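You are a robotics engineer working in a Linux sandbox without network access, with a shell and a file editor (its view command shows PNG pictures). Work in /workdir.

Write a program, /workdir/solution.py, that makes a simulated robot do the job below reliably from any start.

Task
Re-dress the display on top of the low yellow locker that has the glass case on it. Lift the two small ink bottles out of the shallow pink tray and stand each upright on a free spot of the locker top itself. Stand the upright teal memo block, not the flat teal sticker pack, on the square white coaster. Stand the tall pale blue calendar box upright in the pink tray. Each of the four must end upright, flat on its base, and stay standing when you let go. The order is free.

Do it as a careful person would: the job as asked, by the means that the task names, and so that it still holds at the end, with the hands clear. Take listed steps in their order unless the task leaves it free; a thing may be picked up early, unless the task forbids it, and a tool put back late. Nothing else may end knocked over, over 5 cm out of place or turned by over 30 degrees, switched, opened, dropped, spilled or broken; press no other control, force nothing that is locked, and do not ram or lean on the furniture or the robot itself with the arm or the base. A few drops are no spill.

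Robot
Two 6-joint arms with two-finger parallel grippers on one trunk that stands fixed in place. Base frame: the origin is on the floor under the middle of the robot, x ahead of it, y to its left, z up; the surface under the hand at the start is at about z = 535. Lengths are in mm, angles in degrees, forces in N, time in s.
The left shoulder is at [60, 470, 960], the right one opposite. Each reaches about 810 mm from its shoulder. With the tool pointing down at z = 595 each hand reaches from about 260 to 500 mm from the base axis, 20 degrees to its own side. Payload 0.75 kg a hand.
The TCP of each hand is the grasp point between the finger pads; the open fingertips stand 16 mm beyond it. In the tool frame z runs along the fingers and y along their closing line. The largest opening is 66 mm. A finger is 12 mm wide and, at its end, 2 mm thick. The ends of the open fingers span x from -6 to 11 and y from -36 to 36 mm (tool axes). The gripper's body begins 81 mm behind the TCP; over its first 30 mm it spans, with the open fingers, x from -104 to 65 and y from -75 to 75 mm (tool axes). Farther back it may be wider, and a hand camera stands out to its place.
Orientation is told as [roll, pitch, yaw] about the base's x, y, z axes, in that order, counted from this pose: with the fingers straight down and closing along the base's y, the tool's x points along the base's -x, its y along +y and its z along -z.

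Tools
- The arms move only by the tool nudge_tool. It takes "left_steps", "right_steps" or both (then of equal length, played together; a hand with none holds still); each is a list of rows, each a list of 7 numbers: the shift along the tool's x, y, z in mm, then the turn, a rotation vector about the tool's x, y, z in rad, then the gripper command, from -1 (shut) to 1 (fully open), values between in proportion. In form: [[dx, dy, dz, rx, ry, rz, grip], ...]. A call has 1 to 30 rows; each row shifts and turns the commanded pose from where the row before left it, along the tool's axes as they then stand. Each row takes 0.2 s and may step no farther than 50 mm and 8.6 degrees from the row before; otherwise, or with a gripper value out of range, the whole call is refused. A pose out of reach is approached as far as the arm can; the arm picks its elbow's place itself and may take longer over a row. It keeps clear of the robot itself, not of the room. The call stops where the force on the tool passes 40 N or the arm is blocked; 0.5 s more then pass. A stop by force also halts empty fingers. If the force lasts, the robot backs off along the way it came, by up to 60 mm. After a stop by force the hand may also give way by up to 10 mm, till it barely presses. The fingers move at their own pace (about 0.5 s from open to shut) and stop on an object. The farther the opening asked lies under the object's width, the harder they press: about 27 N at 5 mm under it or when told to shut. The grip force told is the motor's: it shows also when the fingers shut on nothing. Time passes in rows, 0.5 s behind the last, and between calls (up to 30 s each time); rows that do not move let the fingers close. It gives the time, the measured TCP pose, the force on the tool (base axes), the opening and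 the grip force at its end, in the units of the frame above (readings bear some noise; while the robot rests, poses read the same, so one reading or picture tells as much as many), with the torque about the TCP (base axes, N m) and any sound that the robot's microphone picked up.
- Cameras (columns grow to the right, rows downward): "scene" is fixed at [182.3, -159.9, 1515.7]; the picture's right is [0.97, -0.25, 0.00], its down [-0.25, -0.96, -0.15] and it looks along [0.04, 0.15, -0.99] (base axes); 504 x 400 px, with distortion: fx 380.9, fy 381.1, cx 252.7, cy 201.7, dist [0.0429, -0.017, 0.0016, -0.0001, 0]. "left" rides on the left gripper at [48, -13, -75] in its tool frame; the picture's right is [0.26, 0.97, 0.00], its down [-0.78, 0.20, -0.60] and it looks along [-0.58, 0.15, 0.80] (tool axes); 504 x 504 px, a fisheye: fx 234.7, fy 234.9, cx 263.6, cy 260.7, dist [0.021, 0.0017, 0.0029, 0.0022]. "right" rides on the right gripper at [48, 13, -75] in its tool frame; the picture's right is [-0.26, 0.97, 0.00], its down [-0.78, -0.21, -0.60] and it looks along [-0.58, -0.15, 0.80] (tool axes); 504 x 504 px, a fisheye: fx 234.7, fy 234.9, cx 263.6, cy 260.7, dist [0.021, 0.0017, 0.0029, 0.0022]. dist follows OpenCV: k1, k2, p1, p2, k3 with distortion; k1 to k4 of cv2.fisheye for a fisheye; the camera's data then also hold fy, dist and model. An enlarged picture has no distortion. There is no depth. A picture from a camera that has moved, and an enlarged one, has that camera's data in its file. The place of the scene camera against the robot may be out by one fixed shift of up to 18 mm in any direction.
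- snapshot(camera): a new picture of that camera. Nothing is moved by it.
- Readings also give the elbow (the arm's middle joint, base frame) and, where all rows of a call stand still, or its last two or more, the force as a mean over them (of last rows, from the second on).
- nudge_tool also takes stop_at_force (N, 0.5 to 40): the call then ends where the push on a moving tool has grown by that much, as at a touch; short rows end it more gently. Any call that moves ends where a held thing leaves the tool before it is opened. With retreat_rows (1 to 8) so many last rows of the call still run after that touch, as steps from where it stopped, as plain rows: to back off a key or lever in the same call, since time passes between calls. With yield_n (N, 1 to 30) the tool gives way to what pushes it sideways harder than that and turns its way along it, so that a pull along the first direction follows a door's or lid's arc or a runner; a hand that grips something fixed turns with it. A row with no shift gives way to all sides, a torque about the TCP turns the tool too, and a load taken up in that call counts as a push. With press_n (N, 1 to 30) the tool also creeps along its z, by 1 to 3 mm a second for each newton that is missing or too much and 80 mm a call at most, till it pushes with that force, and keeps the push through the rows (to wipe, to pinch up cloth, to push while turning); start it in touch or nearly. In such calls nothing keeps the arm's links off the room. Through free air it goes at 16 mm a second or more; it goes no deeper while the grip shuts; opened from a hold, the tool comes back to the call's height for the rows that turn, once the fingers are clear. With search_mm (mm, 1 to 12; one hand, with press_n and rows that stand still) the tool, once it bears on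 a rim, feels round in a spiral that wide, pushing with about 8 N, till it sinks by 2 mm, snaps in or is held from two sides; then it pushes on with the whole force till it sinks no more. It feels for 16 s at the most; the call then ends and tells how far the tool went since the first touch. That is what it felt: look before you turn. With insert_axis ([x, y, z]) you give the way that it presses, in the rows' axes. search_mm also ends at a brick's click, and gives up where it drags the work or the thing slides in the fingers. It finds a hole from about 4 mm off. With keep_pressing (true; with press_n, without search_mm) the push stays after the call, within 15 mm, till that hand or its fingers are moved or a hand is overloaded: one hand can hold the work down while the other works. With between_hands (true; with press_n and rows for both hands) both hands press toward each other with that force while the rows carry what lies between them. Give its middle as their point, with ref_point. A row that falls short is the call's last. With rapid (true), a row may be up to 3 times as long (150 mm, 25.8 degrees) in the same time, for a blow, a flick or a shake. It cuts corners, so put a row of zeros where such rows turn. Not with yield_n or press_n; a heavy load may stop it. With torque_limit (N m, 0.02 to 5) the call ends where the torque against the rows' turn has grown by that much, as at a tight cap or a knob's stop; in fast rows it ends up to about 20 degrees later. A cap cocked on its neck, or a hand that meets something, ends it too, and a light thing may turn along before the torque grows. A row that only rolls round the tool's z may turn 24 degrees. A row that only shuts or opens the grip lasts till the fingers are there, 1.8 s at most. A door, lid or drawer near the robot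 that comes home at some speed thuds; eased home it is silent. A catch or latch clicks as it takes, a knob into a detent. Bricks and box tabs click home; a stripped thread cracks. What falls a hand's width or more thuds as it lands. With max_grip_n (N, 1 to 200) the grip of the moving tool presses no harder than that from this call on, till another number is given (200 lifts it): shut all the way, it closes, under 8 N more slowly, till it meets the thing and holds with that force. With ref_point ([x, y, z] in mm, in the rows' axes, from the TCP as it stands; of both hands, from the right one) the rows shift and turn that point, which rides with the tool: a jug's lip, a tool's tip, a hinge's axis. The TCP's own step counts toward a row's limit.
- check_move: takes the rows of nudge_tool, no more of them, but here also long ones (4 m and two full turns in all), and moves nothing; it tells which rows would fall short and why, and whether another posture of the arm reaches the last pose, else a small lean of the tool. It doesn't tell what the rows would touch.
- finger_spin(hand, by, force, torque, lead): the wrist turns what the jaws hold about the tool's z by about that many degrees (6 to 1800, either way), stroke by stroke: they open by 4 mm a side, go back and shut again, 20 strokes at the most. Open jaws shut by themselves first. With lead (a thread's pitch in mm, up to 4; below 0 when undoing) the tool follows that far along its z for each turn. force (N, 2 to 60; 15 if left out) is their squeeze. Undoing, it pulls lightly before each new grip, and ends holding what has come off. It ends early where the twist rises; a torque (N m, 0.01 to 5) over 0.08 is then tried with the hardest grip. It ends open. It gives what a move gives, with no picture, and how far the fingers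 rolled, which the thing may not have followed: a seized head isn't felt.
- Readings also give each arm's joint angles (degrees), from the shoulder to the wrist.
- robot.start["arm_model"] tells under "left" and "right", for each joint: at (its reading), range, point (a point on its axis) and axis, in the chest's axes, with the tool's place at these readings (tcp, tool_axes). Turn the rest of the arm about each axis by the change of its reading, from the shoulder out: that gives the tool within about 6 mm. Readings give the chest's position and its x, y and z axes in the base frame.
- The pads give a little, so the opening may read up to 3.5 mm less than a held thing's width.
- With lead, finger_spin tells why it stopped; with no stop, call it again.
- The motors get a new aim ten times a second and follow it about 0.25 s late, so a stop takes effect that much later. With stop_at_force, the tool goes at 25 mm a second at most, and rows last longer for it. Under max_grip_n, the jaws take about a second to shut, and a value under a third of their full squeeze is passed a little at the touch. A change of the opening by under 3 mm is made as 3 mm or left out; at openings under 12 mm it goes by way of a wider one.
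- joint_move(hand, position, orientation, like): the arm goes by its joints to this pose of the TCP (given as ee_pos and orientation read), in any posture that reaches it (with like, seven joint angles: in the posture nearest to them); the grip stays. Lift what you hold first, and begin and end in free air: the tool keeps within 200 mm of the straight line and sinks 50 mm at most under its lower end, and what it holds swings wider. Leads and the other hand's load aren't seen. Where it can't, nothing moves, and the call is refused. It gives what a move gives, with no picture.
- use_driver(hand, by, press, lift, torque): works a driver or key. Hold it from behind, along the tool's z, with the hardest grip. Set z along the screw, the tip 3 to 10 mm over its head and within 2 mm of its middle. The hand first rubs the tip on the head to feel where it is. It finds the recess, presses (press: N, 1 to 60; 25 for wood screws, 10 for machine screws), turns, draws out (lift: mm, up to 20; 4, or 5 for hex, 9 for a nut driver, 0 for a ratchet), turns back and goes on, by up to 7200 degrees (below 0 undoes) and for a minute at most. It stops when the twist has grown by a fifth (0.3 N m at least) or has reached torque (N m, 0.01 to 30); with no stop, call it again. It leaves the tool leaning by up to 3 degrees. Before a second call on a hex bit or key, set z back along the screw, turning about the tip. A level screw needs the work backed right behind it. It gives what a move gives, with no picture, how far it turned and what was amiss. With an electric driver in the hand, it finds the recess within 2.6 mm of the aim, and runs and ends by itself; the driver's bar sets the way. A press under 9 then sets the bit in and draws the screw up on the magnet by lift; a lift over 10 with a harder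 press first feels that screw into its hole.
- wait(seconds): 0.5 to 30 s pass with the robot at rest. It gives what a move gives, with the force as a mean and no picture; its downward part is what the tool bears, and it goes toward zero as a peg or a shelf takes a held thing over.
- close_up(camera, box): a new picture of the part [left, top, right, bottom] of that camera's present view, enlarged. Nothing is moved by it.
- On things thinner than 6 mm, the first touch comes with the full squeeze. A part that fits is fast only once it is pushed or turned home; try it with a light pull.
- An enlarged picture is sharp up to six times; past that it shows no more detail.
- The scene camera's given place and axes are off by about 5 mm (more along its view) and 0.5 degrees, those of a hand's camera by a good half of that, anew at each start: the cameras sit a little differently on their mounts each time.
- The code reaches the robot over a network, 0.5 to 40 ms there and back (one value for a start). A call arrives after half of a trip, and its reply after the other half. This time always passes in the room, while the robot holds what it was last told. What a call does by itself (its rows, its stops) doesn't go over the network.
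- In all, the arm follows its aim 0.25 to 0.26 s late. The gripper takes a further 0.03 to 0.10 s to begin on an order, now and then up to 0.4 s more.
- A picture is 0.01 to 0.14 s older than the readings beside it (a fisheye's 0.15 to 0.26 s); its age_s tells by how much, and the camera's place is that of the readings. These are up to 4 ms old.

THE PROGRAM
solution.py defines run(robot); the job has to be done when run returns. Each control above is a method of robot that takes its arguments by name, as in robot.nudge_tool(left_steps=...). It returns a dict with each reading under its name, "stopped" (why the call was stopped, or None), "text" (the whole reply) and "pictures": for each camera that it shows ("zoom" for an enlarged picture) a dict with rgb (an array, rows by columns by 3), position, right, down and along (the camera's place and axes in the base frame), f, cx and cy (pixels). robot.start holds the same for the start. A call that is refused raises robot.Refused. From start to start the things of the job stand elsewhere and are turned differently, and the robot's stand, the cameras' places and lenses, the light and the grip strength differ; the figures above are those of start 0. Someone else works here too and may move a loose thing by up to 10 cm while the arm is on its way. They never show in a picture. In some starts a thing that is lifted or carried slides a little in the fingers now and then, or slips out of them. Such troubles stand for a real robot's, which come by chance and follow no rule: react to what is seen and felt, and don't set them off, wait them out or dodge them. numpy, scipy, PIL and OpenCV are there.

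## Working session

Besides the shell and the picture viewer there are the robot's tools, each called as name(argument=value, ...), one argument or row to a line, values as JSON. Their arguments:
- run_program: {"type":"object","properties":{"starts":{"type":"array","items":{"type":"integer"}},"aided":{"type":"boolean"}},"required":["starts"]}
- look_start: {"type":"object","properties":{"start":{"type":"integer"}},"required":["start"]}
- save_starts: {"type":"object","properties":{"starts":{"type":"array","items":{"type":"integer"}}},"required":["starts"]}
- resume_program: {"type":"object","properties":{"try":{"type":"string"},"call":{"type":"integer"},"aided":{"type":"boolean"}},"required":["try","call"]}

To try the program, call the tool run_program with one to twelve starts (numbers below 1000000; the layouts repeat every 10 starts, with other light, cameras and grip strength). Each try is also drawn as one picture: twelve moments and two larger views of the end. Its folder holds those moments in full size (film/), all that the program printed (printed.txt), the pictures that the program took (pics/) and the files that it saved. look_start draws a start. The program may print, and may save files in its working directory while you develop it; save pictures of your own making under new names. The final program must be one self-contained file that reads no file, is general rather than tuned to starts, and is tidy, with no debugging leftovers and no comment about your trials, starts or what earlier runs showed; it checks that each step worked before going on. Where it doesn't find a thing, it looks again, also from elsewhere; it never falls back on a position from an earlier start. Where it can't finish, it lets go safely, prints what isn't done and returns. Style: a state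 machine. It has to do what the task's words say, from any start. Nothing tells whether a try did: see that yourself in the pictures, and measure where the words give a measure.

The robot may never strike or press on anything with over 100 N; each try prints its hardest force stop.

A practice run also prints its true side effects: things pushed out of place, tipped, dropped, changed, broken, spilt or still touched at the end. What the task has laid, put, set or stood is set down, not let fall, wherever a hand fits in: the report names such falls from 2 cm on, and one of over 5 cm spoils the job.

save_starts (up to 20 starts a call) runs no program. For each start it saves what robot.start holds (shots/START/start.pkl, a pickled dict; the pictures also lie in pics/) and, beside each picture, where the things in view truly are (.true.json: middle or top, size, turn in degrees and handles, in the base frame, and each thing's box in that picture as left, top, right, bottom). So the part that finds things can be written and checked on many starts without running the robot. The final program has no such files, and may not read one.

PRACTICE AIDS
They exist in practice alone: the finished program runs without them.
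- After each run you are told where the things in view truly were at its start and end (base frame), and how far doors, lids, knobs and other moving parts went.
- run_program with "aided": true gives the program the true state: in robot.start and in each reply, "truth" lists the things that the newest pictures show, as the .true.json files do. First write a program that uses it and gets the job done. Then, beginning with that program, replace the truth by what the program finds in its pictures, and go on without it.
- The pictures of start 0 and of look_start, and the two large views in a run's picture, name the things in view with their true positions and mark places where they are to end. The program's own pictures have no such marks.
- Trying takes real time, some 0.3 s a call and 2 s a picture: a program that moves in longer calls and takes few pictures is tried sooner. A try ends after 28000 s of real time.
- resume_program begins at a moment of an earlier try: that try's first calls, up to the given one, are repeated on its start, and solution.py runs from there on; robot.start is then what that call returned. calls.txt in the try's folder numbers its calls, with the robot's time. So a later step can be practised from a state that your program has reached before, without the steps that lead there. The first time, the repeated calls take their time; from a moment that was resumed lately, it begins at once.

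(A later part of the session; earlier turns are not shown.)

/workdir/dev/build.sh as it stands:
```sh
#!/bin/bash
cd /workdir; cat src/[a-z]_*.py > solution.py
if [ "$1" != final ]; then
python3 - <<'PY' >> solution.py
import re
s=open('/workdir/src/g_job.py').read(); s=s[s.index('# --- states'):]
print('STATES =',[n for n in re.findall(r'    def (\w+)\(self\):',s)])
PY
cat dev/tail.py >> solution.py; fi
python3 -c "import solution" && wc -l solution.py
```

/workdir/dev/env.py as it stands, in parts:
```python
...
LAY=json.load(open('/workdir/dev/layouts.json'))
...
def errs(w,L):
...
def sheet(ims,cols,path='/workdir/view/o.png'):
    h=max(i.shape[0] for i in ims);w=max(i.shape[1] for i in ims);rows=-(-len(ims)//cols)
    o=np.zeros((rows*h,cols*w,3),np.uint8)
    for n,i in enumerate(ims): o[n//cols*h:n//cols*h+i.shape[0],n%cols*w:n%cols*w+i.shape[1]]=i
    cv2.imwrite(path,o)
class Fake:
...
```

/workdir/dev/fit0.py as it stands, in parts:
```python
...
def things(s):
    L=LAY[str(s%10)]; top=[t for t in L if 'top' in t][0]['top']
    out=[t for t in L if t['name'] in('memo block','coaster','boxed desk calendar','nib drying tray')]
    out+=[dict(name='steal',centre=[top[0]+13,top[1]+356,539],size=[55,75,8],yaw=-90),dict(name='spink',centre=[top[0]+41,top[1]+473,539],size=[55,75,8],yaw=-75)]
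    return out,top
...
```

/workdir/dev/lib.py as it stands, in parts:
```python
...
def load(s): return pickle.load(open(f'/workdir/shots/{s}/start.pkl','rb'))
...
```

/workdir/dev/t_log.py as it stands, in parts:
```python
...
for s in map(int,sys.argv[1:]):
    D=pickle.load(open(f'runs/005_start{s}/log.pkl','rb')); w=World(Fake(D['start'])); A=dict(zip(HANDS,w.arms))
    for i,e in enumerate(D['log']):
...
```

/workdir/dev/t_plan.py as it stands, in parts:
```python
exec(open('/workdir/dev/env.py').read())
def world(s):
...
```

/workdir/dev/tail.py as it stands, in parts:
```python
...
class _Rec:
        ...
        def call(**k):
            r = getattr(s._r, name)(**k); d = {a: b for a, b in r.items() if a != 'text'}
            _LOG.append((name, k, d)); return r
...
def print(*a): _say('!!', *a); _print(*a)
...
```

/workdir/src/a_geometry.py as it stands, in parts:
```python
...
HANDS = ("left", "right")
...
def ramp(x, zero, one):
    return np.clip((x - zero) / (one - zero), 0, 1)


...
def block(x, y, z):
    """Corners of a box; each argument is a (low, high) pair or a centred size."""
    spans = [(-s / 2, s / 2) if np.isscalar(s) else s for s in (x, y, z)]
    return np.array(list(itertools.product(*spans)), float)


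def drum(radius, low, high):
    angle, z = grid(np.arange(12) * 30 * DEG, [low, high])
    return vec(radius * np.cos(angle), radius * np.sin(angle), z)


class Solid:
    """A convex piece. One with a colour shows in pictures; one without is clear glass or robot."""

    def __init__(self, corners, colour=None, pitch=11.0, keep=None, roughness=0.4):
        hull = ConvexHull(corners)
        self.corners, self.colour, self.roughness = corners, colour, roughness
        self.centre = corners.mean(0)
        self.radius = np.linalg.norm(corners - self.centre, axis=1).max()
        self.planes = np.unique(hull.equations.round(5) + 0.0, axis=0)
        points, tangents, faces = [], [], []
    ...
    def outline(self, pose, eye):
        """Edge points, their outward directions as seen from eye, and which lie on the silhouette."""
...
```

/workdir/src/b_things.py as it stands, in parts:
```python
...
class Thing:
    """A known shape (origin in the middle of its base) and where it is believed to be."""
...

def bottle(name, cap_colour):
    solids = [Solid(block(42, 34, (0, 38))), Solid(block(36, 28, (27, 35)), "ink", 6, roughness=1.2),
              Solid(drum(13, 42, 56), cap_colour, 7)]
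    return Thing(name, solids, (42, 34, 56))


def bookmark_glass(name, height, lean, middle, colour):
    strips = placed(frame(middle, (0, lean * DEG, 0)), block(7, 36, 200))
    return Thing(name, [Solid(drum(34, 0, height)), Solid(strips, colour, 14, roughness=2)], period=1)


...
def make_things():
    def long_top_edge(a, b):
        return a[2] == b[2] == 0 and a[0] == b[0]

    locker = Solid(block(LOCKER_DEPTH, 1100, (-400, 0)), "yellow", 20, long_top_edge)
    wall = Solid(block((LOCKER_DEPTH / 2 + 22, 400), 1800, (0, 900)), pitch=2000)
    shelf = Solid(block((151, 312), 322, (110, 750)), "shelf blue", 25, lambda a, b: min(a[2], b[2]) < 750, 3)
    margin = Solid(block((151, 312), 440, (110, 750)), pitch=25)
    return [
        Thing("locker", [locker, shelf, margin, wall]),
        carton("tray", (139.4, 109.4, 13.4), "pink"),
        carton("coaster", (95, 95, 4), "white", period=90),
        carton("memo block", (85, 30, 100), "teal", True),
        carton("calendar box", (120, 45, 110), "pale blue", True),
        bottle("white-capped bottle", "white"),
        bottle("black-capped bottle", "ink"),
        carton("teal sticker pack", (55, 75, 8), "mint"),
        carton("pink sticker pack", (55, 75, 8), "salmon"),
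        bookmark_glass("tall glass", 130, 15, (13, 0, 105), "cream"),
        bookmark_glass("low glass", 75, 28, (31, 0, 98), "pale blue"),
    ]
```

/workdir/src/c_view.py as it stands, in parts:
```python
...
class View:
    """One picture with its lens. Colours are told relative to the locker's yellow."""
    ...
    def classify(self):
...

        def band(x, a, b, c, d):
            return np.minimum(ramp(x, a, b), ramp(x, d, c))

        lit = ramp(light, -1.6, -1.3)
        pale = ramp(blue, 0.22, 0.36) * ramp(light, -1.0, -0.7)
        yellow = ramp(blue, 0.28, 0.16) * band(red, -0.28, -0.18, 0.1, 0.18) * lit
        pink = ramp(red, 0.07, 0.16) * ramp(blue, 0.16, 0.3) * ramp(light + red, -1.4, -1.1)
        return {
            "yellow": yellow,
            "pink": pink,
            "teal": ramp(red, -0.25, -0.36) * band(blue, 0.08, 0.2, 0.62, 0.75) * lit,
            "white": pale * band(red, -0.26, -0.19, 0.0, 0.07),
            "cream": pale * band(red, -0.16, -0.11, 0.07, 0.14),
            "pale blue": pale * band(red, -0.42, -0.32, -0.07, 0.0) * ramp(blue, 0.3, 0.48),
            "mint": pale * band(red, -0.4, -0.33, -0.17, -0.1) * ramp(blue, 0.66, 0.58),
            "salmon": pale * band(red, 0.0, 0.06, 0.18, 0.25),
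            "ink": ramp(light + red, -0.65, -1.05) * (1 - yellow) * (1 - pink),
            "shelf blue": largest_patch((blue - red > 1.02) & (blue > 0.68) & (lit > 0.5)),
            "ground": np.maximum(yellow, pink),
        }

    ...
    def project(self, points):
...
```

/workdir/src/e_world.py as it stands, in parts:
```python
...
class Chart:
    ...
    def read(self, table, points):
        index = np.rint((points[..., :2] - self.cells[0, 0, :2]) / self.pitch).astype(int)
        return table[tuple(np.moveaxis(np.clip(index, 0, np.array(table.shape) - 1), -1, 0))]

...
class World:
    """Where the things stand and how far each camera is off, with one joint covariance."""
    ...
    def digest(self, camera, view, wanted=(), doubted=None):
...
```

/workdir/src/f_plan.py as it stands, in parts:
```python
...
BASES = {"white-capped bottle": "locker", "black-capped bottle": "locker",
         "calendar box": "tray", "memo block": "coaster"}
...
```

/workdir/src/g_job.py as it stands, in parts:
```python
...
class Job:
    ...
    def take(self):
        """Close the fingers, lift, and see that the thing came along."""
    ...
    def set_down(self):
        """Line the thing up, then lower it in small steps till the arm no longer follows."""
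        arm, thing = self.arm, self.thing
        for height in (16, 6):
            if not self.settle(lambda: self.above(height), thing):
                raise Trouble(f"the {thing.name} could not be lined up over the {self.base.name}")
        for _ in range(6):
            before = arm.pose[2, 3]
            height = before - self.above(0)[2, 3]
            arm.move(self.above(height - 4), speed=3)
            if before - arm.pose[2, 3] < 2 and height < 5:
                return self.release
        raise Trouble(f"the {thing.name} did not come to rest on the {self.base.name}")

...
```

```bash
cd /workdir && dev/build.sh
```

```text
1327 solution.py
```

run_program(
  starts=[1],
  aided=true,
)

```text
start 1: the program ran to its end; ended at 274 s after 132 calls; force stops 0; side effects: none; picture: runs/007_start1/film.png
truly, at the start (base frame, mm): ink bottle middle [381.0, -101.0, 567.0], turned -131.0 degrees; near locker top top [420.0, -140.0, 535.0], turned -90.0 degrees; ink bottle middle [329.0, -55.0, 567.0], turned -131.0 degrees; memo block middle [538.0, 235.0, 585.0], turned 161.0 degrees; coaster middle [315.0, 111.0, 537.0], turned 70.0 degrees; boxed desk calendar middle [477.0, -250.0, 590.0], turned 158.0 degrees; nib drying tray middle [355.0, -78.0, 542.0], turned -41.0 degrees; candy pouch middle [655.0, -212.0, 750.0], turned -91.0 degrees; wooden bookmark middle [520.0, 85.0, 640.0], turned -90.0 degrees; wooden bookmark middle [523.0, 85.0, 640.0], turned -90.0 degrees; wooden bookmark middle [526.0, 85.0, 640.0], turned -90.0 degrees; candy pouch middle [654.0, -84.0, 750.0], turned -89.0 degrees; candy pouch middle [721.0, -217.0, 750.0], turned -91.0 degrees; display glass middle [510.0, 85.0, 600.0], turned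 0.0 degrees; potted plant middle [723.0, 242.0, 767.0], turned 85.0 degrees; wooden bookmark middle [569.0, -24.0, 633.0], turned -90.0 degrees
truly, at the end (base frame, mm): ink bottle middle [349.0, -314.0, 563.0], turned 90.0 degrees; near locker top top [420.0, -140.0, 535.0], turned -90.0 degrees; ink bottle middle [329.0, -55.0, 567.0], turned -131.0 degrees; memo block middle [314.0, 108.0, 589.0], turned -110.0 degrees; coaster middle [317.0, 109.0, 537.0], turned 70.0 degrees; boxed desk calendar middle [477.0, -250.0, 590.0], turned 158.0 degrees; nib drying tray middle [355.0, -78.0, 542.0], turned -41.0 degrees; glass display case lid middle [459.0, -580.0, 633.0], turned to -0.0 degrees (shut 0.0, open 100.0); guest book middle [390.0, 500.0, 559.0], turned -86.0 degrees; enamel pin box middle [410.0, -440.0, 554.0], turned -91.0 degrees; enamel pin box middle [440.0, -530.0, 571.0], turned -85.0 degrees; guest book middle [390.0, 500.0, 543.0], turned -90.0 degrees; enamel pin box middle [490.0, -440.0, 574.0], turned -88.0 degrees; glass display case middle [460.0, -580.0, 582.0], turned -90.0 degrees; enamel pin box middle [420.0, -630.0, 546.0], turned -96.0 degrees; sticker pack middle [461.0, 333.0, 539.0], turned -75.0 degrees
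truly, parts that move: glass display case lid turns from 0 (shut) to 100 (open) degrees: -0 at the start, -0 to -0 on the way, -0 at the end; near locker second door turns from 0 (shut) to 105 (open) degrees: 0 at the start, 0 to 0 on the way, 0 at the end; near locker third door turns from 0 (shut) to 105 (open) degrees: 0 at the start, 0 to 0 on the way, 0 at the end; near locker third latch turns from 90 (shut) to 0 (open) degrees: 0 at the start, 0 to 0 on the way, 0 at the end
Not done: the white-capped bottle does not stand on the locker.
Not done: the calendar box does not stand on the tray.
```

```bash
cd /workdir && wc -l runs/007_start1/log.txt && head -75 runs/007_start1/log.txt | cut -c1-200
```

```text
212 runs/007_start1/log.txt
== survey
#1  move l 18 [300. 450. 850.] err [-0.6 -2.1  0.6 -0.3 -0.2 -0.2] F [13.1 -2.4 -3.5] w 65.9
#2  move r 17 [ 300. -450.  850.] err [ 0.3  0.3  1.7  0.3 -0.3  0.3] F [12.   2.7 -2.6] w 65.9
  put locker [ 460. -162.  535.] yaw 0 up 1.00 score 0.42
  put tray [350. -70. 535.] yaw 136 up 1.00 score 0.71
  put coaster [310. 115. 535.] yaw 72 up 1.00 score 0.89
  put memo block [530. 240. 535.] yaw 160 up 1.00 score 0.57
  put calendar box [ 470. -240.  535.] yaw 160 up 1.00 score 0.75
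  put teal sticker pack [430. 225. 535.] yaw 88 up 1.00 score 0.80
  put pink sticker pack [455. 340. 535.] yaw 104 up 1.00 score 0.77
  put tall glass [505.  95. 535.] yaw 0 up 1.00 score 0.77
  put low glass [535. -15. 535.] yaw 0 up 1.00 score 0.62
#3 look s 2.0s [ 0.5 -5.7  5.5  0.3  0.2 -0. ] loc 90/44 tra 97/100 coa 100/100 mem 77/100 cal 100/100 tea 100/100 pin 76/100 tal 100/100 low 100/80
  route 0.0s [349. -70. 852.] [349. -70. 790.]
#4  move r 23 [349.2 -69.6 790. ] err [ 1.9 -3.  -5.9 -0.9  0.1 -0.1] F [2.6 3.5 5.5] w 65.9
  put black-capped bottle [375. -96. 539.] yaw 56 up 1.00 score 0.63
  put pink sticker pack [455. 345. 535.] yaw 104 up 1.00 score 0.68
#5 look r 1.2s [-11.   16.9   2.7   3.1  -2.   -1.3] loc 70/40 tra 95/100 coa 86/100 cal 100/20 bla 100/60 tea 66/69 pin 53/57 low 93/80
  route 0.0s [340. -56. 790.] [351. -73. 790.]
#6  move r 4 [350.7 -73.1 790. ] err [ 0.2 -0.  -0.9  0.3 -0.  -0.3] F [-12.5 -14.4   2.7] w 65.9
#7 look r 0.5s [-11.2  16.6   2.    3.   -2.2  -1.3] loc 67/40 tra 93/100 coa 86/100 cal 100/26 bla 75/60 tea 68/61 pin 100/30 low 96/80
  route 0.0s [351. -73. 790.] [ 340. -300.  790.]
#8  move r 14 [ 340. -300.  790.] err [-0.3  1.2  1.5  0.4  0.  -0. ] F [11.   7.4 -6.8] w 65.9
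#9 look r 0.3s [-8.2  9.6  3.   2.7 -2.2 -1.6] loc 79/38 cal 100/100 low 88/75
  route 0.0s [ 342. -305.  850.] [ 300. -450.  850.]
#10  move r 15 [ 300. -450.  850.] err [ 1.1  0.5  1.6  0.2 -0.1  0. ] F [11.7  2.3 -2.9] w 65.9
  route 0.0s [340. 300. 851.] [340. 300. 790.]
#11  move l 15 [340. 300. 790.] err [ 1.2  1.7 -0.7  0.3  0.  -0.3] F [ 2.6 -1.1  6.3] w 65.9
#12 look l 0.2s [-4.8  2.6  1.3  1.4 -2.9 -8.4] loc 54/30 coa 100/28 mem 100/100 tea 100/100 pin 80/100 tal 86/100 low 89/80
  route 0.0s [337. 305. 850.] [300. 450. 850.]
#13  move l 17 [300. 450. 850.] err [-3.2 -2.7 -1.1 -0.7 -0.1  0.8] F [12.7 -2.2 -4.6] w 65.9
  route 0.0s [351. -73. 852.] [351. -73. 790.]
#14  move r 23 [351.1 -73.1 790. ] err [-1.6 -1.8 -5.2 -0.8  0.4  0.2] F [2.  4.1 4.7] w 65.9
#15 look r 0.5s [-15.   12.4   2.7   2.9  -1.7  -1.6] loc 78/23 tra 86/100 coa 94/44 mem 87/100 cal 97/90 bla 80/52 tea 65/100 pin 53/100 tal 72/100
  route 0.0s [342. -71. 790.] [351. -73. 790.]
#17  move r 36 [351.2 -73.3 790. ] err [ 1.7 -2.8 -1.1 -0.3 -0.  -0.1] F [-7.3 -8.7  2.3] w 65.9
#18 look r 0.5s [-3.4 15.5  2.5  2.6 -2.1 -1.5] loc 89/26 tra 82/100 coa 84/50 cal 97/72 bla 78/57 tal 100/27 low 95/63
== choose
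pick black-capped bottle 0.2s cost 7.8 right at [376.9 -95.9 539. ] tool z [0.13, 0.16, -0.98] q [48.  13.1 72.5  1.1 22.  -4.1]
== approach
  route 0.0s [ 360. -116.  789.] [ 360. -116.  698.]
#20  move r 35 [ 360.1 -115.7  698.2] err [ 1.9  2.1  2.3  0.2  0.  -0.2] F [-6.6 -6.8  5.8] w 65.9
#21 look r 0.5s [-11.9  12.1   4.6   2.7  -1.9  -1.7] loc 72/21 tra 93/100 coa 83/15 mem 80/62 cal 88/100 bla 90/55 tal 66/100 low 75/80
#22  move r 12 [ 370.5 -104.2  624.7] err [ 0.4 -0.8 -0.4  0.2 -0.1  0.4] F [-8.4 -7.4  9.5] w 65.9
#23 look r 0.2s [-11.9  11.7   4.7   2.6  -1.8  -1.7] loc 86/13 tra 91/77 mem 83/60 cal 92/52 bla 100/60 tal 52/100 low 75/80
#24  move r 8 [377.3 -96.4 575.7] err [-0.6  0.2 -0.6  0.   0.1  0.2] F [-7.4 -8.6 10.9] w 65.9
#25 look r 0.2s [-11.4  12.    4.4   2.6  -1.7  -1.7] tra 100/54 mem 95/50 cal 100/32 bla 80/65 tal 57/77 low 42/77
== take
  put black-capped bottle [377.  -95.8 538.7] yaw 49 up 1.00 score 0.73
== lift
#27  move r 5 [377.6 -95.1 599. ] err [-4.1 -4.1 -6.2 -1.   0.4  0. ] F [  9.3  10.6 -15.6] w 33.2
#28  move r 3 [377.6 -95.1 599. ] err [ 2.3  0.   0.7  0.5 -0.  -0.6] F [  3.7   4.5 -11.2] w 33.2
#29  move r 2 [377.6 -95.1 599. ] err [-0.7  1.3  0.6  0.1 -0.1  0.3] F [ 4.6  4.6 -7.4] w 33.2
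#30 look r 0.2s [-11.6  11.9   4.7   2.7  -1.8  -1.8] loc 77/10 tra 82/60 coa 0/13 cal 100/38 bla 89/47 tal 35/47 low 60/27 hold [   6.9   -4.7   36.3   -0.1 -166.9    3.5]
== carry
  route 0.0s [ 348. -315.  600.] [ 348. -315.  600.]
#32  move r 35 [ 348.2 -314.6  599.7] err [ 0.7  1.4  2.2  0.5 -0.1 -0.6] F [1.  0.7 1.3] w 33.2
#33 look r 0.1s [-4.8 12.2  2.7  2.4 -4.  -1.6] cal 50/16 bla 73/47 hold [   6.6   -4.8   36.2   -0.6 -166.8    3.5]
== set_down
#34  move r 3 [ 347.7 -314.   587.6] err [ 2.8  2.6  0.5  0.1 -0.4  0.4] F [-7.2 -5.6  8.5] w 33.2
#35  move r 2 [ 347.7 -314.   587.6] err [-1.3 -1.1 -0.2 -0.2  0.5 -0. ] F [5.5 2.4 1.1] w 33.2
#36  move r 2 [ 347.7 -314.   587.6] err [ 0.3 -0.3 -1.1  0.2 -0.1  0.1] F [  8.6   6.  -13. ] w 33.2
#37 look r 0.1s [-4.6 12.3  2.5  2.5 -4.  -1.6] bla 78/47 hold [   6.5   -5.    36.8   -0.7 -166.8    3.1]
#38  move r 2 [ 347.7 -313.8  588.2] err [ 1.1  1.3 -0.2 -0.3  0.1  0.1] F [-4.1 -3.6 -7.3] w 33.2
#39  move r 2 [ 347.7 -313.8  588.2] err [ 0.8 -0.1 -0.2  0.2 -0.3 -0.2] F [  8.4   5.8 -15.4] w 33.2
#40 look r 0.1s [-3.7 12.4  1.7  2.2 -3.8 -1.6] bla 83/45 hold [   6.4   -5.3   37.4   -0.9 -166.7    2.6]
#41  move r 3 [ 347.6 -313.5  578.7] err [ 1.8  2.2  0.4  0.  -0.1  0.1] F [-5.4 -5.  10. ] w 33.2
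#42  move r 2 [ 347.6 -313.5  578.7] err [ 0.6 -0.5 -0.1  0.1 -0.1 -0.2] F [2.7 2.6 0.2] w 33.2
#43 look r 0.1s [-3.6 12.4  1.6  2.3 -3.8 -1.7] bla 83/45 hold [   6.3   -5.4   37.8   -0.9 -166.5    2.3]
#44  move r 4 [ 347.6 -313.2  575. ] err [ 1.2  1.1  0.5  0.3  0.2 -0. ] F [-7.  -3.8  8.7] w 33.2
#45  move r 4 [ 347.6 -313.2  571.5] err [ 3.   2.4  1.7  0.2 -0.4  0.2] F [-7.1 -5.1 14.3] w 33.2
#46  move r 4 [ 347.6 -313.2  569.2] err [ 3.4  2.4  3.3  0.2 -0.6  0.1] F [-7.1 -3.6 23.7] w 33.2
== release
  put black-capped bottle [ 340.  -316.6  535. ] yaw -90 up 1.00 score 0.73
#48  move r 13 [ 349.5 -290.7  664. ] err [-3.3 -1.2 -1.  -0.3  0.8  0.3] F [  8.4   4.6 -12. ] w 65.9
```

```bash
cd /workdir && cat > dev/show.py <<'EOF'
"""show.py run call[:colour][@x,y,size] ...  overlays of logged beliefs"""
exec(open('/workdir/dev/env.py').read())
run=glob.glob(f'/workdir/runs/{sys.argv[1]}*')[0]; D=pickle.load(open(run+'/log.pkl','rb')); T={t.name:t for t in make_things()}; ims=[]
SZ=int(os.environ.get('SZ',500))
for a in sys.argv[2:]:
    if a=='chart':
        seen,bare=D['chart']; im=np.zeros(seen.shape+(3,),np.uint8); im[seen>0]=(0,160,160); im[bare<.5*seen]=(0,0,255)
        ims.append(cv2.resize(im[::-1,::-1],None,fx=SZ/350,fy=SZ/350,interpolation=cv2.INTER_NEAREST)); continue
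    a,_,crop=a.partition('@'); n,_,col=a.partition(':'); name,k,r=D['log'][int(n)-1]
    v=View(r['pictures'][k['camera']]); v.pose=r['belief']['view']
    x0,y0,sz=map(int,crop.split(',')) if crop else (0,0,504); f=SZ/sz
    src=np.uint8(255*v.colours[col][...,None].repeat(3,2)) if col else np.uint8(255*(v.rgb[:,:,::-1]/255)**.75)
    im=cv2.resize(src[y0:y0+sz,x0:x0+sz],None,fx=f,fy=f,interpolation=cv2.INTER_CUBIC)
    for nm,(pose,sg) in r['belief']['things'].items():
        for s in T[nm].shown:
            P,o,rim=s.outline(pose,v.eye); u,w=v.project(P[rim])
            for p,q in zip(u,w):
                if abs(p)<1e4 and abs(q)<1e4: cv2.circle(im,(int((p-x0+.5)*f),int((q-y0+.5)*f)),1,(0,0,255) if sg>=.5 else (255,0,255),-1)
    cv2.putText(im,a,(5,18),0,.55,(0,255,0),1); ims.append(im)
sheet(ims,int(os.environ.get('COLS',3)))
EOF
SZ=420 COLS=4 python3 dev/show.py 007 5@200,60,130 5:white@200,60,130 5:ink@200,60,130 chart 25 33 40 40:ink; grep -n -A12 "pick memo" runs/007_start1/log.txt | cut -c1-190 | head -3
```

```text
78:pick memo block 0.1s cost 2.2 left at [535.8 241.3 535.1] tool z [0.2, -0.07, -0.98] q [-25.8  13.9  61.4   0.7  32.8 -15.7]
79-  route 0.0s [ 344. -292.  850.] [ 300. -450.  850.]
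80-#51  move r 32 [ 300. -450.  850.] err [ 1.   3.1  1.6  0.6 -0.5 -0.4] F [ 6.8  1.  -4.6] w 65.9
```

View /workdir/view/o.png

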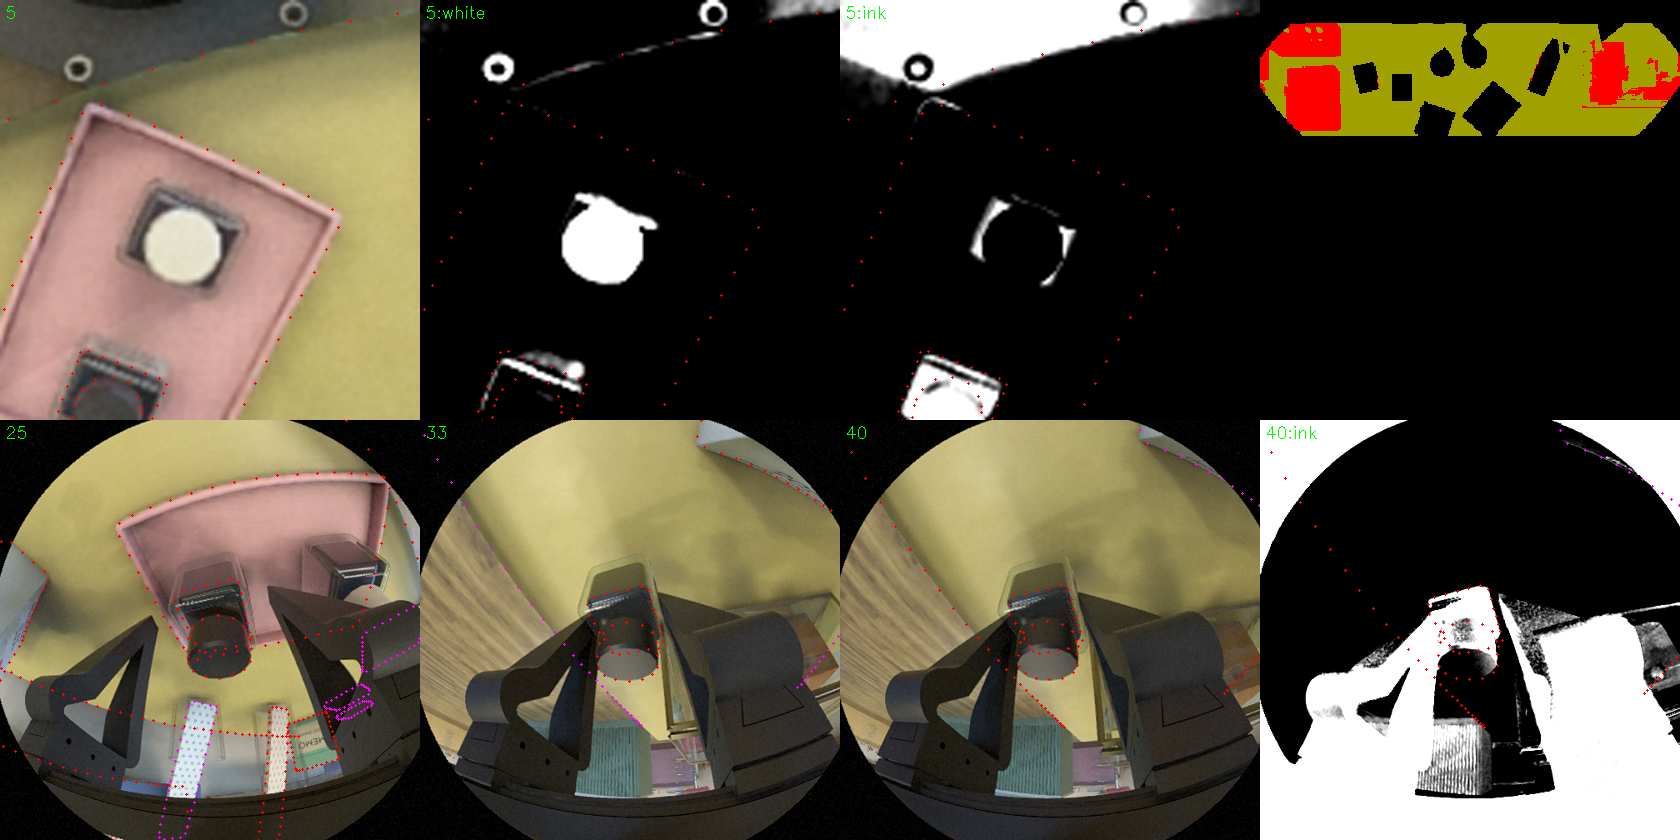

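```bash
cd /workdir && python3 - <<'EOF'
p='/workdir/src/c_view.py'; s=open(p).read()
s=s.replace('''        return {
            "yellow": yellow,''','''        ground = np.maximum(yellow, pink)
        return {
            "yellow": yellow,''')
s=s.replace('''"ink": ramp(light + red, -0.65, -1.05) * (1 - yellow) * (1 - pink),''','''"ink": ramp(light + red, -0.15, -0.5) * (1 - ground),
            "ink or white": 1 - ground,''')
s=s.replace('''"ground": np.maximum(yellow, pink),''','''"ground": ground,''')
open(p,'w').write(s)
p='/workdir/src/b_things.py'; s=open(p).read()
a=s.index("def bottle("); b=s.index("def bookmark_glass")
s=s[:a]+'''def bottle(name, body_colour, cap_colour):
    solids = [Solid(block(42, 34, (0, 38))),
              Solid(block(37, 29, (27, 36)), body_colour, 6, roughness=1.2),
              Solid(drum(13, 42, 56), cap_colour, 7)]
    return Thing(name, solids, (42, 34, 56))


'''+s[b:]
s=s.replace('bottle("white-capped bottle", "white")','bottle("white-capped bottle", "ink or white", "white")').replace('bottle("black-capped bottle", "ink")','bottle("black-capped bottle", "ink", "ink")')
open(p,'w').write(s)
p='/workdir/src/g_job.py'; s=open(p).read()
s=s.replace("if before - arm.pose[2, 3] < 2 and height < 5:","if before - arm.pose[2, 3] < 2.7 and height < 5:")
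open(p,'w').write(s)
EOF
cat > dev/t_bot.py <<'EOF'
exec(open('/workdir/dev/env.py').read())
for s in (1,3,8):
    D=pickle.load(open(f'runs/005_start{s}/log.pkl','rb')); w=World(Fake(D['start'])); A=dict(zip(HANDS,w.arms)); out=[]
    B=[w.things[n] for n in list(BASES)[:2]]
    for i,e in enumerate(D['log'][:23]):
        if 'r' in e:
            for a in w.arms: a.take(e['r'])
        if 'scene' in e: w.digest(w.scene,View(e['scene']),w.things.values())
        elif 'pic' in e and i in(3,4,6,8,10,13,16,19,21):
            for b in B: b.known=False; b.pose=None; b.score=0
            w.digest(A[e['h']],View(e['pic']),B); E=errs(w,LAY[str(s)])
            out.append(' '.join('%.2f/%s'%(b.score,'%d:%d,%d,%d'%(b.sighting*100,*(E[b.name]-E['tray'])) if b.known else 'none') for b in B))
    print(s,' | '.join(out))
EOF
python3 dev/t_bot.py
```

```text
1 0.70/77:-1,1,3 0.63/96:0,0,0 | 0.77/90:-1,0,1 0.77/80:-2,0,76 | 0.68/80:-1,0,0 0.70/96:-1,0,-3 | 0.70/87:-2,0,-2 0.74/100:-1,0,4 | 0.75/92:-1,0,0 0.76/80:0,0,77 | 0.73/81:-1,0,-2 0.72/78:0,0,-1 | 0.80/88:-1,-1,0 0.71/74:0,-2,77 | 0.66/62:-1,0,81 0.70/73:0,-1,82 | 0.69/97:-1,1,-2 0.51/100:0,0,-2
3 0.62/86:0,-1,1 0.77/100:0,-1,1 | 0.69/94:0,-1,0 0.80/100:0,-1,1 | 0.69/86:0,0,-3 0.73/82:0,-1,4 | 0.70/87:0,0,-1 0.79/91:0,0,0 | 0.66/94:0,0,0 0.75/100:0,0,3 | 0.60/94:0,0,2 0.84/100:0,0,2 | 0.25/none 0.85/100:0,0,1 | 0.52/77:0,0,3 0.83/95:0,0,0 | 0.66/92:0,1,0 0.26/none
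8 0.61/none 0.74/92:0,0,0 | 0.75/92:0,0,1 0.77/92:-1,0,4 | 0.69/87:0,0,-1 0.71/88:0,0,0 | 0.75/90:0,0,0 0.80/96:0,0,-1 | 0.73/95:0,0,2 0.81/92:-1,0,2 | 0.69/87:0,0,2 0.79/100:0,0,0 | 0.78/77:0,0,8 0.82/83:-1,0,1 | 0.72/83:0,0,3 0.80/77:0,0,4 | 0.74/92:0,0,1 0.79/95:0,0,0
```

```bash
cd /workdir && dev/build.sh
```

```text
1330 solution.py
```

run_program(
  starts=[1,3,4,8],
  aided=true,
)

```text
start 1: the program ran to its end; ended at 246 s after 142 calls; force stops 0; side effects: none; picture: runs/008_start1/film.png
truly, at the start (base frame, mm): ink bottle middle [381.0, -101.0, 567.0], turned -131.0 degrees; near locker top top [420.0, -140.0, 535.0], turned -90.0 degrees; ink bottle middle [329.0, -55.0, 567.0], turned -131.0 degrees; memo block middle [538.0, 235.0, 585.0], turned 161.0 degrees; coaster middle [315.0, 111.0, 537.0], turned 70.0 degrees; boxed desk calendar middle [477.0, -250.0, 590.0], turned 158.0 degrees; nib drying tray middle [355.0, -78.0, 542.0], turned -41.0 degrees; candy pouch middle [655.0, -212.0, 750.0], turned -91.0 degrees; wooden bookmark middle [520.0, 85.0, 640.0], turned -90.0 degrees; wooden bookmark middle [523.0, 85.0, 640.0], turned -90.0 degrees; wooden bookmark middle [526.0, 85.0, 640.0], turned -90.0 degrees; candy pouch middle [654.0, -84.0, 750.0], turned -89.0 degrees; candy pouch middle [721.0, -217.0, 750.0], turned -91.0 degrees; display glass middle [510.0, 85.0, 600.0], turned 0.0 degrees; potted plant middle [723.0, 242.0, 767.0], turned 85.0 degrees; wooden bookmark middle [569.0, -24.0, 633.0], turned -90.0 degrees
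truly, at the end (base frame, mm): ink bottle middle [332.0, -217.0, 563.0], turned 122.0 degrees; near locker top top [420.0, -140.0, 535.0], turned -90.0 degrees; ink bottle middle [348.0, -313.0, 563.0], turned 91.0 degrees; memo block middle [315.0, 109.0, 589.0], turned -110.0 degrees; coaster middle [315.0, 109.0, 537.0], turned 70.0 degrees; boxed desk calendar middle [356.0, -77.0, 594.0], turned 139.0 degrees; nib drying tray middle [355.0, -78.0, 542.0], turned -41.0 degrees; glass display case lid middle [459.0, -580.0, 633.0], turned to -0.0 degrees (shut 0.0, open 100.0); guest book middle [390.0, 500.0, 559.0], turned -86.0 degrees; enamel pin box middle [410.0, -440.0, 554.0], turned -91.0 degrees; enamel pin box middle [440.0, -530.0, 571.0], turned -85.0 degrees; guest book middle [390.0, 500.0, 543.0], turned -90.0 degrees; enamel pin box middle [490.0, -440.0, 574.0], turned -88.0 degrees; glass display case middle [460.0, -580.0, 582.0], turned -90.0 degrees; enamel pin box middle [420.0, -630.0, 546.0], turned -96.0 degrees; sticker pack middle [461.0, 333.0, 539.0], turned -75.0 degrees
truly, parts that move: glass display case lid turns from 0 (shut) to 100 (open) degrees: -0 at the start, -0 to -0 on the way, -0 at the end; near locker second door turns from 0 (shut) to 105 (open) degrees: 0 at the start, 0 to 0 on the way, 0 at the end; near locker third door turns from 0 (shut) to 105 (open) degrees: 0 at the start, 0 to 0 on the way, 0 at the end; near locker third latch turns from 90 (shut) to 0 (open) degrees: 0 at the start, 0 to 0 on the way, 0 at the end

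start 3: the program ran to its end; ended at 350 s after 191 calls; force stops 0; side effects: none; picture: runs/008_start3/film.png
truly, at the start (base frame, mm): ink bottle middle [293.0, -82.0, 567.0], turned 95.0 degrees; near locker top top [420.0, -140.0, 535.0], turned -90.0 degrees; ink bottle middle [363.0, -76.0, 567.0], turned 95.0 degrees; memo block middle [556.0, 268.0, 585.0], turned -60.0 degrees; coaster middle [398.0, 67.0, 537.0], turned -93.0 degrees; boxed desk calendar middle [421.0, -223.0, 590.0], turned -171.0 degrees; nib drying tray middle [328.0, -79.0, 542.0], turned -175.0 degrees; wooden bookmark middle [520.0, 85.0, 640.0], turned -90.0 degrees; wooden bookmark middle [523.0, 85.0, 640.0], turned -90.0 degrees; wooden bookmark middle [526.0, 85.0, 640.0], turned -90.0 degrees; display glass middle [510.0, 85.0, 600.0], turned 0.0 degrees; candy pouch middle [655.0, -212.0, 750.0], turned -91.0 degrees; potted plant middle [648.0, -238.0, 1022.0], turned 61.0 degrees; sticker pack middle [433.0, 216.0, 539.0], turned -90.0 degrees; wooden bookmark middle [569.0, -24.0, 633.0], turned -90.0 degrees; wooden bookmark middle [571.0, -24.0, 632.0], turned -90.0 degrees
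truly, at the end (base frame, mm): ink bottle middle [395.0, -326.0, 563.0], turned -29.0 degrees; near locker top top [420.0, -140.0, 535.0], turned -90.0 degrees; ink bottle middle [501.0, -342.0, 563.0], turned 34.0 degrees; memo block middle [397.0, 64.0, 589.0], turned -92.0 degrees; coaster middle [399.0, 67.0, 537.0], turned -93.0 degrees; boxed desk calendar middle [326.0, -77.0, 594.0], turned -176.0 degrees; nib drying tray middle [328.0, -79.0, 542.0], turned -175.0 degrees; guest book middle [390.0, 500.0, 559.0], turned -86.0 degrees; glass display case lid middle [457.0, -596.0, 633.0], turned to -0.0 degrees (shut 0.0, open 100.0); enamel pin box middle [407.0, -456.0, 554.0], turned -90.0 degrees; guest book middle [390.0, 500.0, 543.0], turned -90.0 degrees; enamel pin box middle [437.0, -546.0, 571.0], turned -85.0 degrees; enamel pin box middle [487.0, -456.0, 574.0], turned -87.0 degrees; sticker pack middle [461.0, 333.0, 539.0], turned -75.0 degrees; glass display case middle [458.0, -596.0, 582.0], turned -90.0 degrees; prompt card deck middle [580.0, 475.0, 589.0], turned -90.0 degrees
truly, parts that move: glass display case lid turns from 0 (shut) to 100 (open) degrees: -0 at the start, -0 to -0 on the way, -0 at the end; near locker second door turns from 0 (shut) to 105 (open) degrees: 0 at the start, 0 to 0 on the way, 0 at the end; near locker third door turns from 0 (shut) to 105 (open) degrees: 0 at the start, 0 to 0 on the way, 0 at the end
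approach: the fingers could not be set round the white-capped bottle
approach: the fingers could not be set round the white-capped bottle

start 4: the program ran to its end; ended at 393 s after 213 calls; force stops 0; side effects: none; picture: runs/008_start4/film.png
truly, at the start (base frame, mm): ink bottle middle [374.0, -128.0, 567.0], turned 149.0 degrees; near locker top top [420.0, -140.0, 535.0], turned -90.0 degrees; ink bottle middle [410.0, -68.0, 567.0], turned 149.0 degrees; memo block middle [548.0, 188.0, 585.0], turned -57.0 degrees; coaster middle [391.0, 111.0, 537.0], turned -64.0 degrees; boxed desk calendar middle [534.0, -263.0, 590.0], turned 141.0 degrees; nib drying tray middle [392.0, -98.0, 542.0], turned -121.0 degrees; candy pouch middle [655.0, -212.0, 750.0], turned -91.0 degrees; potted plant middle [648.0, -238.0, 1022.0], turned 61.0 degrees; wooden bookmark middle [520.0, 85.0, 640.0], turned -90.0 degrees; wooden bookmark middle [523.0, 85.0, 640.0], turned -90.0 degrees; wooden bookmark middle [526.0, 85.0, 640.0], turned -90.0 degrees; candy pouch middle [721.0, -217.0, 750.0], turned -91.0 degrees; enamel pin box middle [490.0, -440.0, 574.0], turned -88.0 degrees; candy pouch middle [654.0, -84.0, 750.0], turned -89.0 degrees; display glass middle [510.0, 85.0, 600.0], turned 0.0 degrees
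truly, at the end (base frame, mm): ink bottle middle [432.0, -324.0, 563.0], turned -30.0 degrees; near locker top top [420.0, -140.0, 535.0], turned -90.0 degrees; ink bottle middle [363.0, -263.0, 563.0], turned -121.0 degrees; memo block middle [393.0, 109.0, 589.0], turned -154.0 degrees; coaster middle [392.0, 110.0, 537.0], turned -64.0 degrees; boxed desk calendar middle [391.0, -96.0, 594.0], turned 59.0 degrees; nib drying tray middle [392.0, -98.0, 542.0], turned -121.0 degrees; glass display case lid middle [459.0, -580.0, 633.0], turned to -0.0 degrees (shut 0.0, open 100.0); guest book middle [390.0, 500.0, 559.0], turned -86.0 degrees; enamel pin box middle [410.0, -440.0, 554.0], turned -91.0 degrees; guest book middle [390.0, 500.0, 543.0], turned -90.0 degrees; enamel pin box middle [440.0, -530.0, 571.0], turned -85.0 degrees; enamel pin box middle [490.0, -440.0, 574.0], turned -88.0 degrees; glass display case middle [460.0, -580.0, 582.0], turned -90.0 degrees; sticker pack middle [461.0, 333.0, 539.0], turned -75.0 degrees; enamel pin box middle [420.0, -630.0, 546.0], turned -96.0 degrees
truly, parts that move: glass display case lid turns from 0 (shut) to 100 (open) degrees: -0 at the start, -0 to -0 on the way, -0 at the end; near locker third door turns from 0 (shut) to 105 (open) degrees: 0 at the start, 0 to 0 on the way, 0 at the end; near locker second door turns from 0 (shut) to 105 (open) degrees: 0 at the start, 0 to 0 on the way, 0 at the end
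carry: the coaster is not seen where it should be

start 8: the program ran to its end; ended at 292 s after 167 calls; force stops 0; side effects: none; picture: runs/008_start8/film.png
truly, at the start (base frame, mm): ink bottle middle [324.0, -121.0, 567.0], turned -15.0 degrees; near locker top top [370.0, -190.0, 535.0], turned -90.0 degrees; ink bottle middle [306.0, -189.0, 567.0], turned -15.0 degrees; memo block middle [525.0, 169.0, 585.0], turned -150.0 degrees; coaster middle [276.0, 33.0, 537.0], turned -150.0 degrees; boxed desk calendar middle [474.0, -329.0, 590.0], turned 38.0 degrees; nib drying tray middle [315.0, -155.0, 542.0], turned 75.0 degrees; wooden bookmark middle [470.0, 35.0, 640.0], turned -90.0 degrees; wooden bookmark middle [473.0, 35.0, 640.0], turned -90.0 degrees; wooden bookmark middle [476.0, 35.0, 640.0], turned -90.0 degrees; display glass middle [460.0, 35.0, 600.0], turned 0.0 degrees; candy pouch middle [605.0, -262.0, 750.0], turned -91.0 degrees; potted plant middle [598.0, -288.0, 1022.0], turned 61.0 degrees; wooden bookmark middle [519.0, -74.0, 633.0], turned -90.0 degrees; wooden bookmark middle [521.0, -74.0, 632.0], turned -90.0 degrees; wooden bookmark middle [524.0, -74.0, 633.0], turned -90.0 degrees
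truly, at the end (base frame, mm): ink bottle middle [450.0, -193.0, 563.0], turned -1.0 degrees; near locker top top [370.0, -190.0, 535.0], turned -90.0 degrees; ink bottle middle [302.0, -321.0, 563.0], turned -62.0 degrees; memo block middle [278.0, 27.0, 589.0], turned -151.0 degrees; coaster middle [276.0, 33.0, 537.0], turned -150.0 degrees; boxed desk calendar middle [316.0, -155.0, 594.0], turned -105.0 degrees; nib drying tray middle [315.0, -155.0, 542.0], turned 75.0 degrees; guest book middle [340.0, 450.0, 559.0], turned -86.0 degrees; glass display case lid middle [409.0, -630.0, 633.0], turned to -0.0 degrees (shut 0.0, open 100.0); enamel pin box middle [360.0, -490.0, 554.0], turned -91.0 degrees; guest book middle [340.0, 450.0, 543.0], turned -90.0 degrees; enamel pin box middle [440.0, -490.0, 574.0], turned -88.0 degrees; enamel pin box middle [390.0, -580.0, 571.0], turned -85.0 degrees; prompt card deck middle [530.0, 425.0, 589.0], turned -90.0 degrees; prompt card deck middle [530.0, 515.0, 589.0], turned -90.0 degrees; glass display case middle [410.0, -630.0, 582.0], turned -90.0 degrees
truly, parts that move: glass display case lid turns from 0 (shut) to 100 (open) degrees: -0 at the start, -0 to -0 on the way, -0 at the end; near locker third door turns from 0 (shut) to 105 (open) degrees: 0 at the start, 0 to 0 on the way, 0 at the end; near locker second door turns from 0 (shut) to 105 (open) degrees: 0 at the start, 0 to 0 on the way, 0 at the end
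```

```bash
cd /workdir && grep -n "pick\|!!\|== carry\|== release" runs/008_start3/log.txt | cut -c1-150; awk '/== carry/{c++} c>=1&&c<=2' runs/008_start3/log.txt | grep -A9 "== carry" | cut -c1-150 | grep -v "^--"
```

```text
20:pick white-capped bottle 0.6s cost 9.6 right at [362.4 -74.4 539. ] tool z [0.41, 0.0, -0.91] q [ 59.9  12.5  71.5 -46.   26.5 -76.6]
31:!! approach: the fingers could not be set round the white-capped bottle
41:pick white-capped bottle 0.6s cost 10.8 right at [363.2 -74.7 538.9] tool z [0.41, 0.01, -0.91] q [ 59.9  12.2  72.  -47.6  25.  -75.6]
50:!! approach: the fingers could not be set round the white-capped bottle
60:pick white-capped bottle 0.6s cost 12.6 right at [363.1 -75.  538.9] tool z [0.21, 0.01, -0.98] q [ 55.5  11.9  67.1 -15.2  28.4  69.6]
80:== carry
99:== release
104:pick black-capped bottle 0.3s cost 11.0 right at [293.5 -80.9 539. ] tool z [0.1, 0.01, -0.99] q [ 61.3  14.8  76.4 -10.1  25.1  71.3]
121:== carry
145:== release
150:pick calendar box 0.2s cost 0.5 right at [ 421.1 -223.5  535. ] tool z [0.0, 0.0, -1.0] q [34.2 24.1 82.8  2.8 31.1 26.3]
169:== carry
192:== release
197:pick memo block 0.2s cost 1.9 left at [557.4 271.2 535.1] tool z [0.1, -0.18, -0.98] q [-18.8  13.   59.6 -13.9  35.2  52.5]
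231:== carry
255:== release
== carry
  route 1.3s [364. -75. 752.] [ 501. -346.  752.] [ 501. -346.  602.]
#44  move r 49 [ 501.3 -345.7  602.2] err [ 0.9  6.   2.   1.   0.3 -0. ] F [-10.8  -4.    6.8] w 41.2
#45 look r 0.1s [ 3.7  4.7 -2.7 -3.3 -0.9  4.7] whi 96/71 hold [   1.    -1.4   38.  -126.3 -124.5    3.6]
== set_down
#46  move r 4 [ 501.7 -346.4  589. ] err [ 2.3  9.1  4.9  0.4 -0.7  0.2] F [5.2 6.1 8.6] w 41.2
#47  move r 3 [ 501.7 -346.4  589. ] err [-2.7 -3.5 -2.9 -0.2  0.2  0.3] F [2.8 3.4 5.2] w 41.2
#48  move r 2 [ 501.7 -346.4  589. ] err [ 0.2 -1.6 -0.9  0.1  0.3 -0.2] F [ 3.8  0.5 -7.1] w 41.2
#49 look r 0.2s [ 3.7  4.7 -2.8 -3.3 -0.8  4.7] whi 90/71 hold [   1.    -1.9   37.6 -126.2 -124.2    2.5]
#50  move r 3 [ 501.8 -346.6  578.6] err [ 1.  -0.1 -0.9 -0.1  0.2  0.2] F [-10.3  -2.6   8.1] w 41.2
== carry
  route 1.4s [294. -82. 690.] [ 390. -334.  690.] [ 390. -334.  595.]
#76  move r 45 [ 390.3 -333.6  595.4] err [-0.5  7.3  2.4  0.9  0.1 -0. ] F [-7.1 -3.2  8. ] w 41.2
#77 look r 0.2s [ 1.9 -1.3 -3.9 -1.5 -0.9  4. ] cal 88/34 whi 95/50 bla 95/54 hold [   3.4   -1.4   32.6 -123.4 -125.3    5.9]
== set_down
#78  move r 4 [ 391.1 -332.9  583.8] err [ 0.4 -0.4 -1.1  0.2  0.2  0.4] F [-7.1 -2.7  9.4] w 41.2
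#79  move r 2 [ 391.1 -332.9  583.8] err [-0.   1.2 -1.  -0.1 -0.   0.3] F [  4.2   0.7 -11.2] w 41.2
#80  move r 2 [ 391.1 -332.9  583.8] err [-2.  -1.6 -0.9 -0.1  0.1 -0.2] F [  8.9   4.2 -13.2] w 41.2
#81 look r 0.2s [ 2.2 -1.2 -4.3 -1.3 -0.8  3.9] cal 61/26 whi 72/26 bla 100/54 hold [   2.5   -1.7   33.2 -123.6 -125.3    5.3]
#82  move r 2 [ 391.6 -332.3  584.3] err [-0.7 -1.5 -1.3 -0.1  0.1 -0.2] F [  6.1   1.1 -11.5] w 41.2
```

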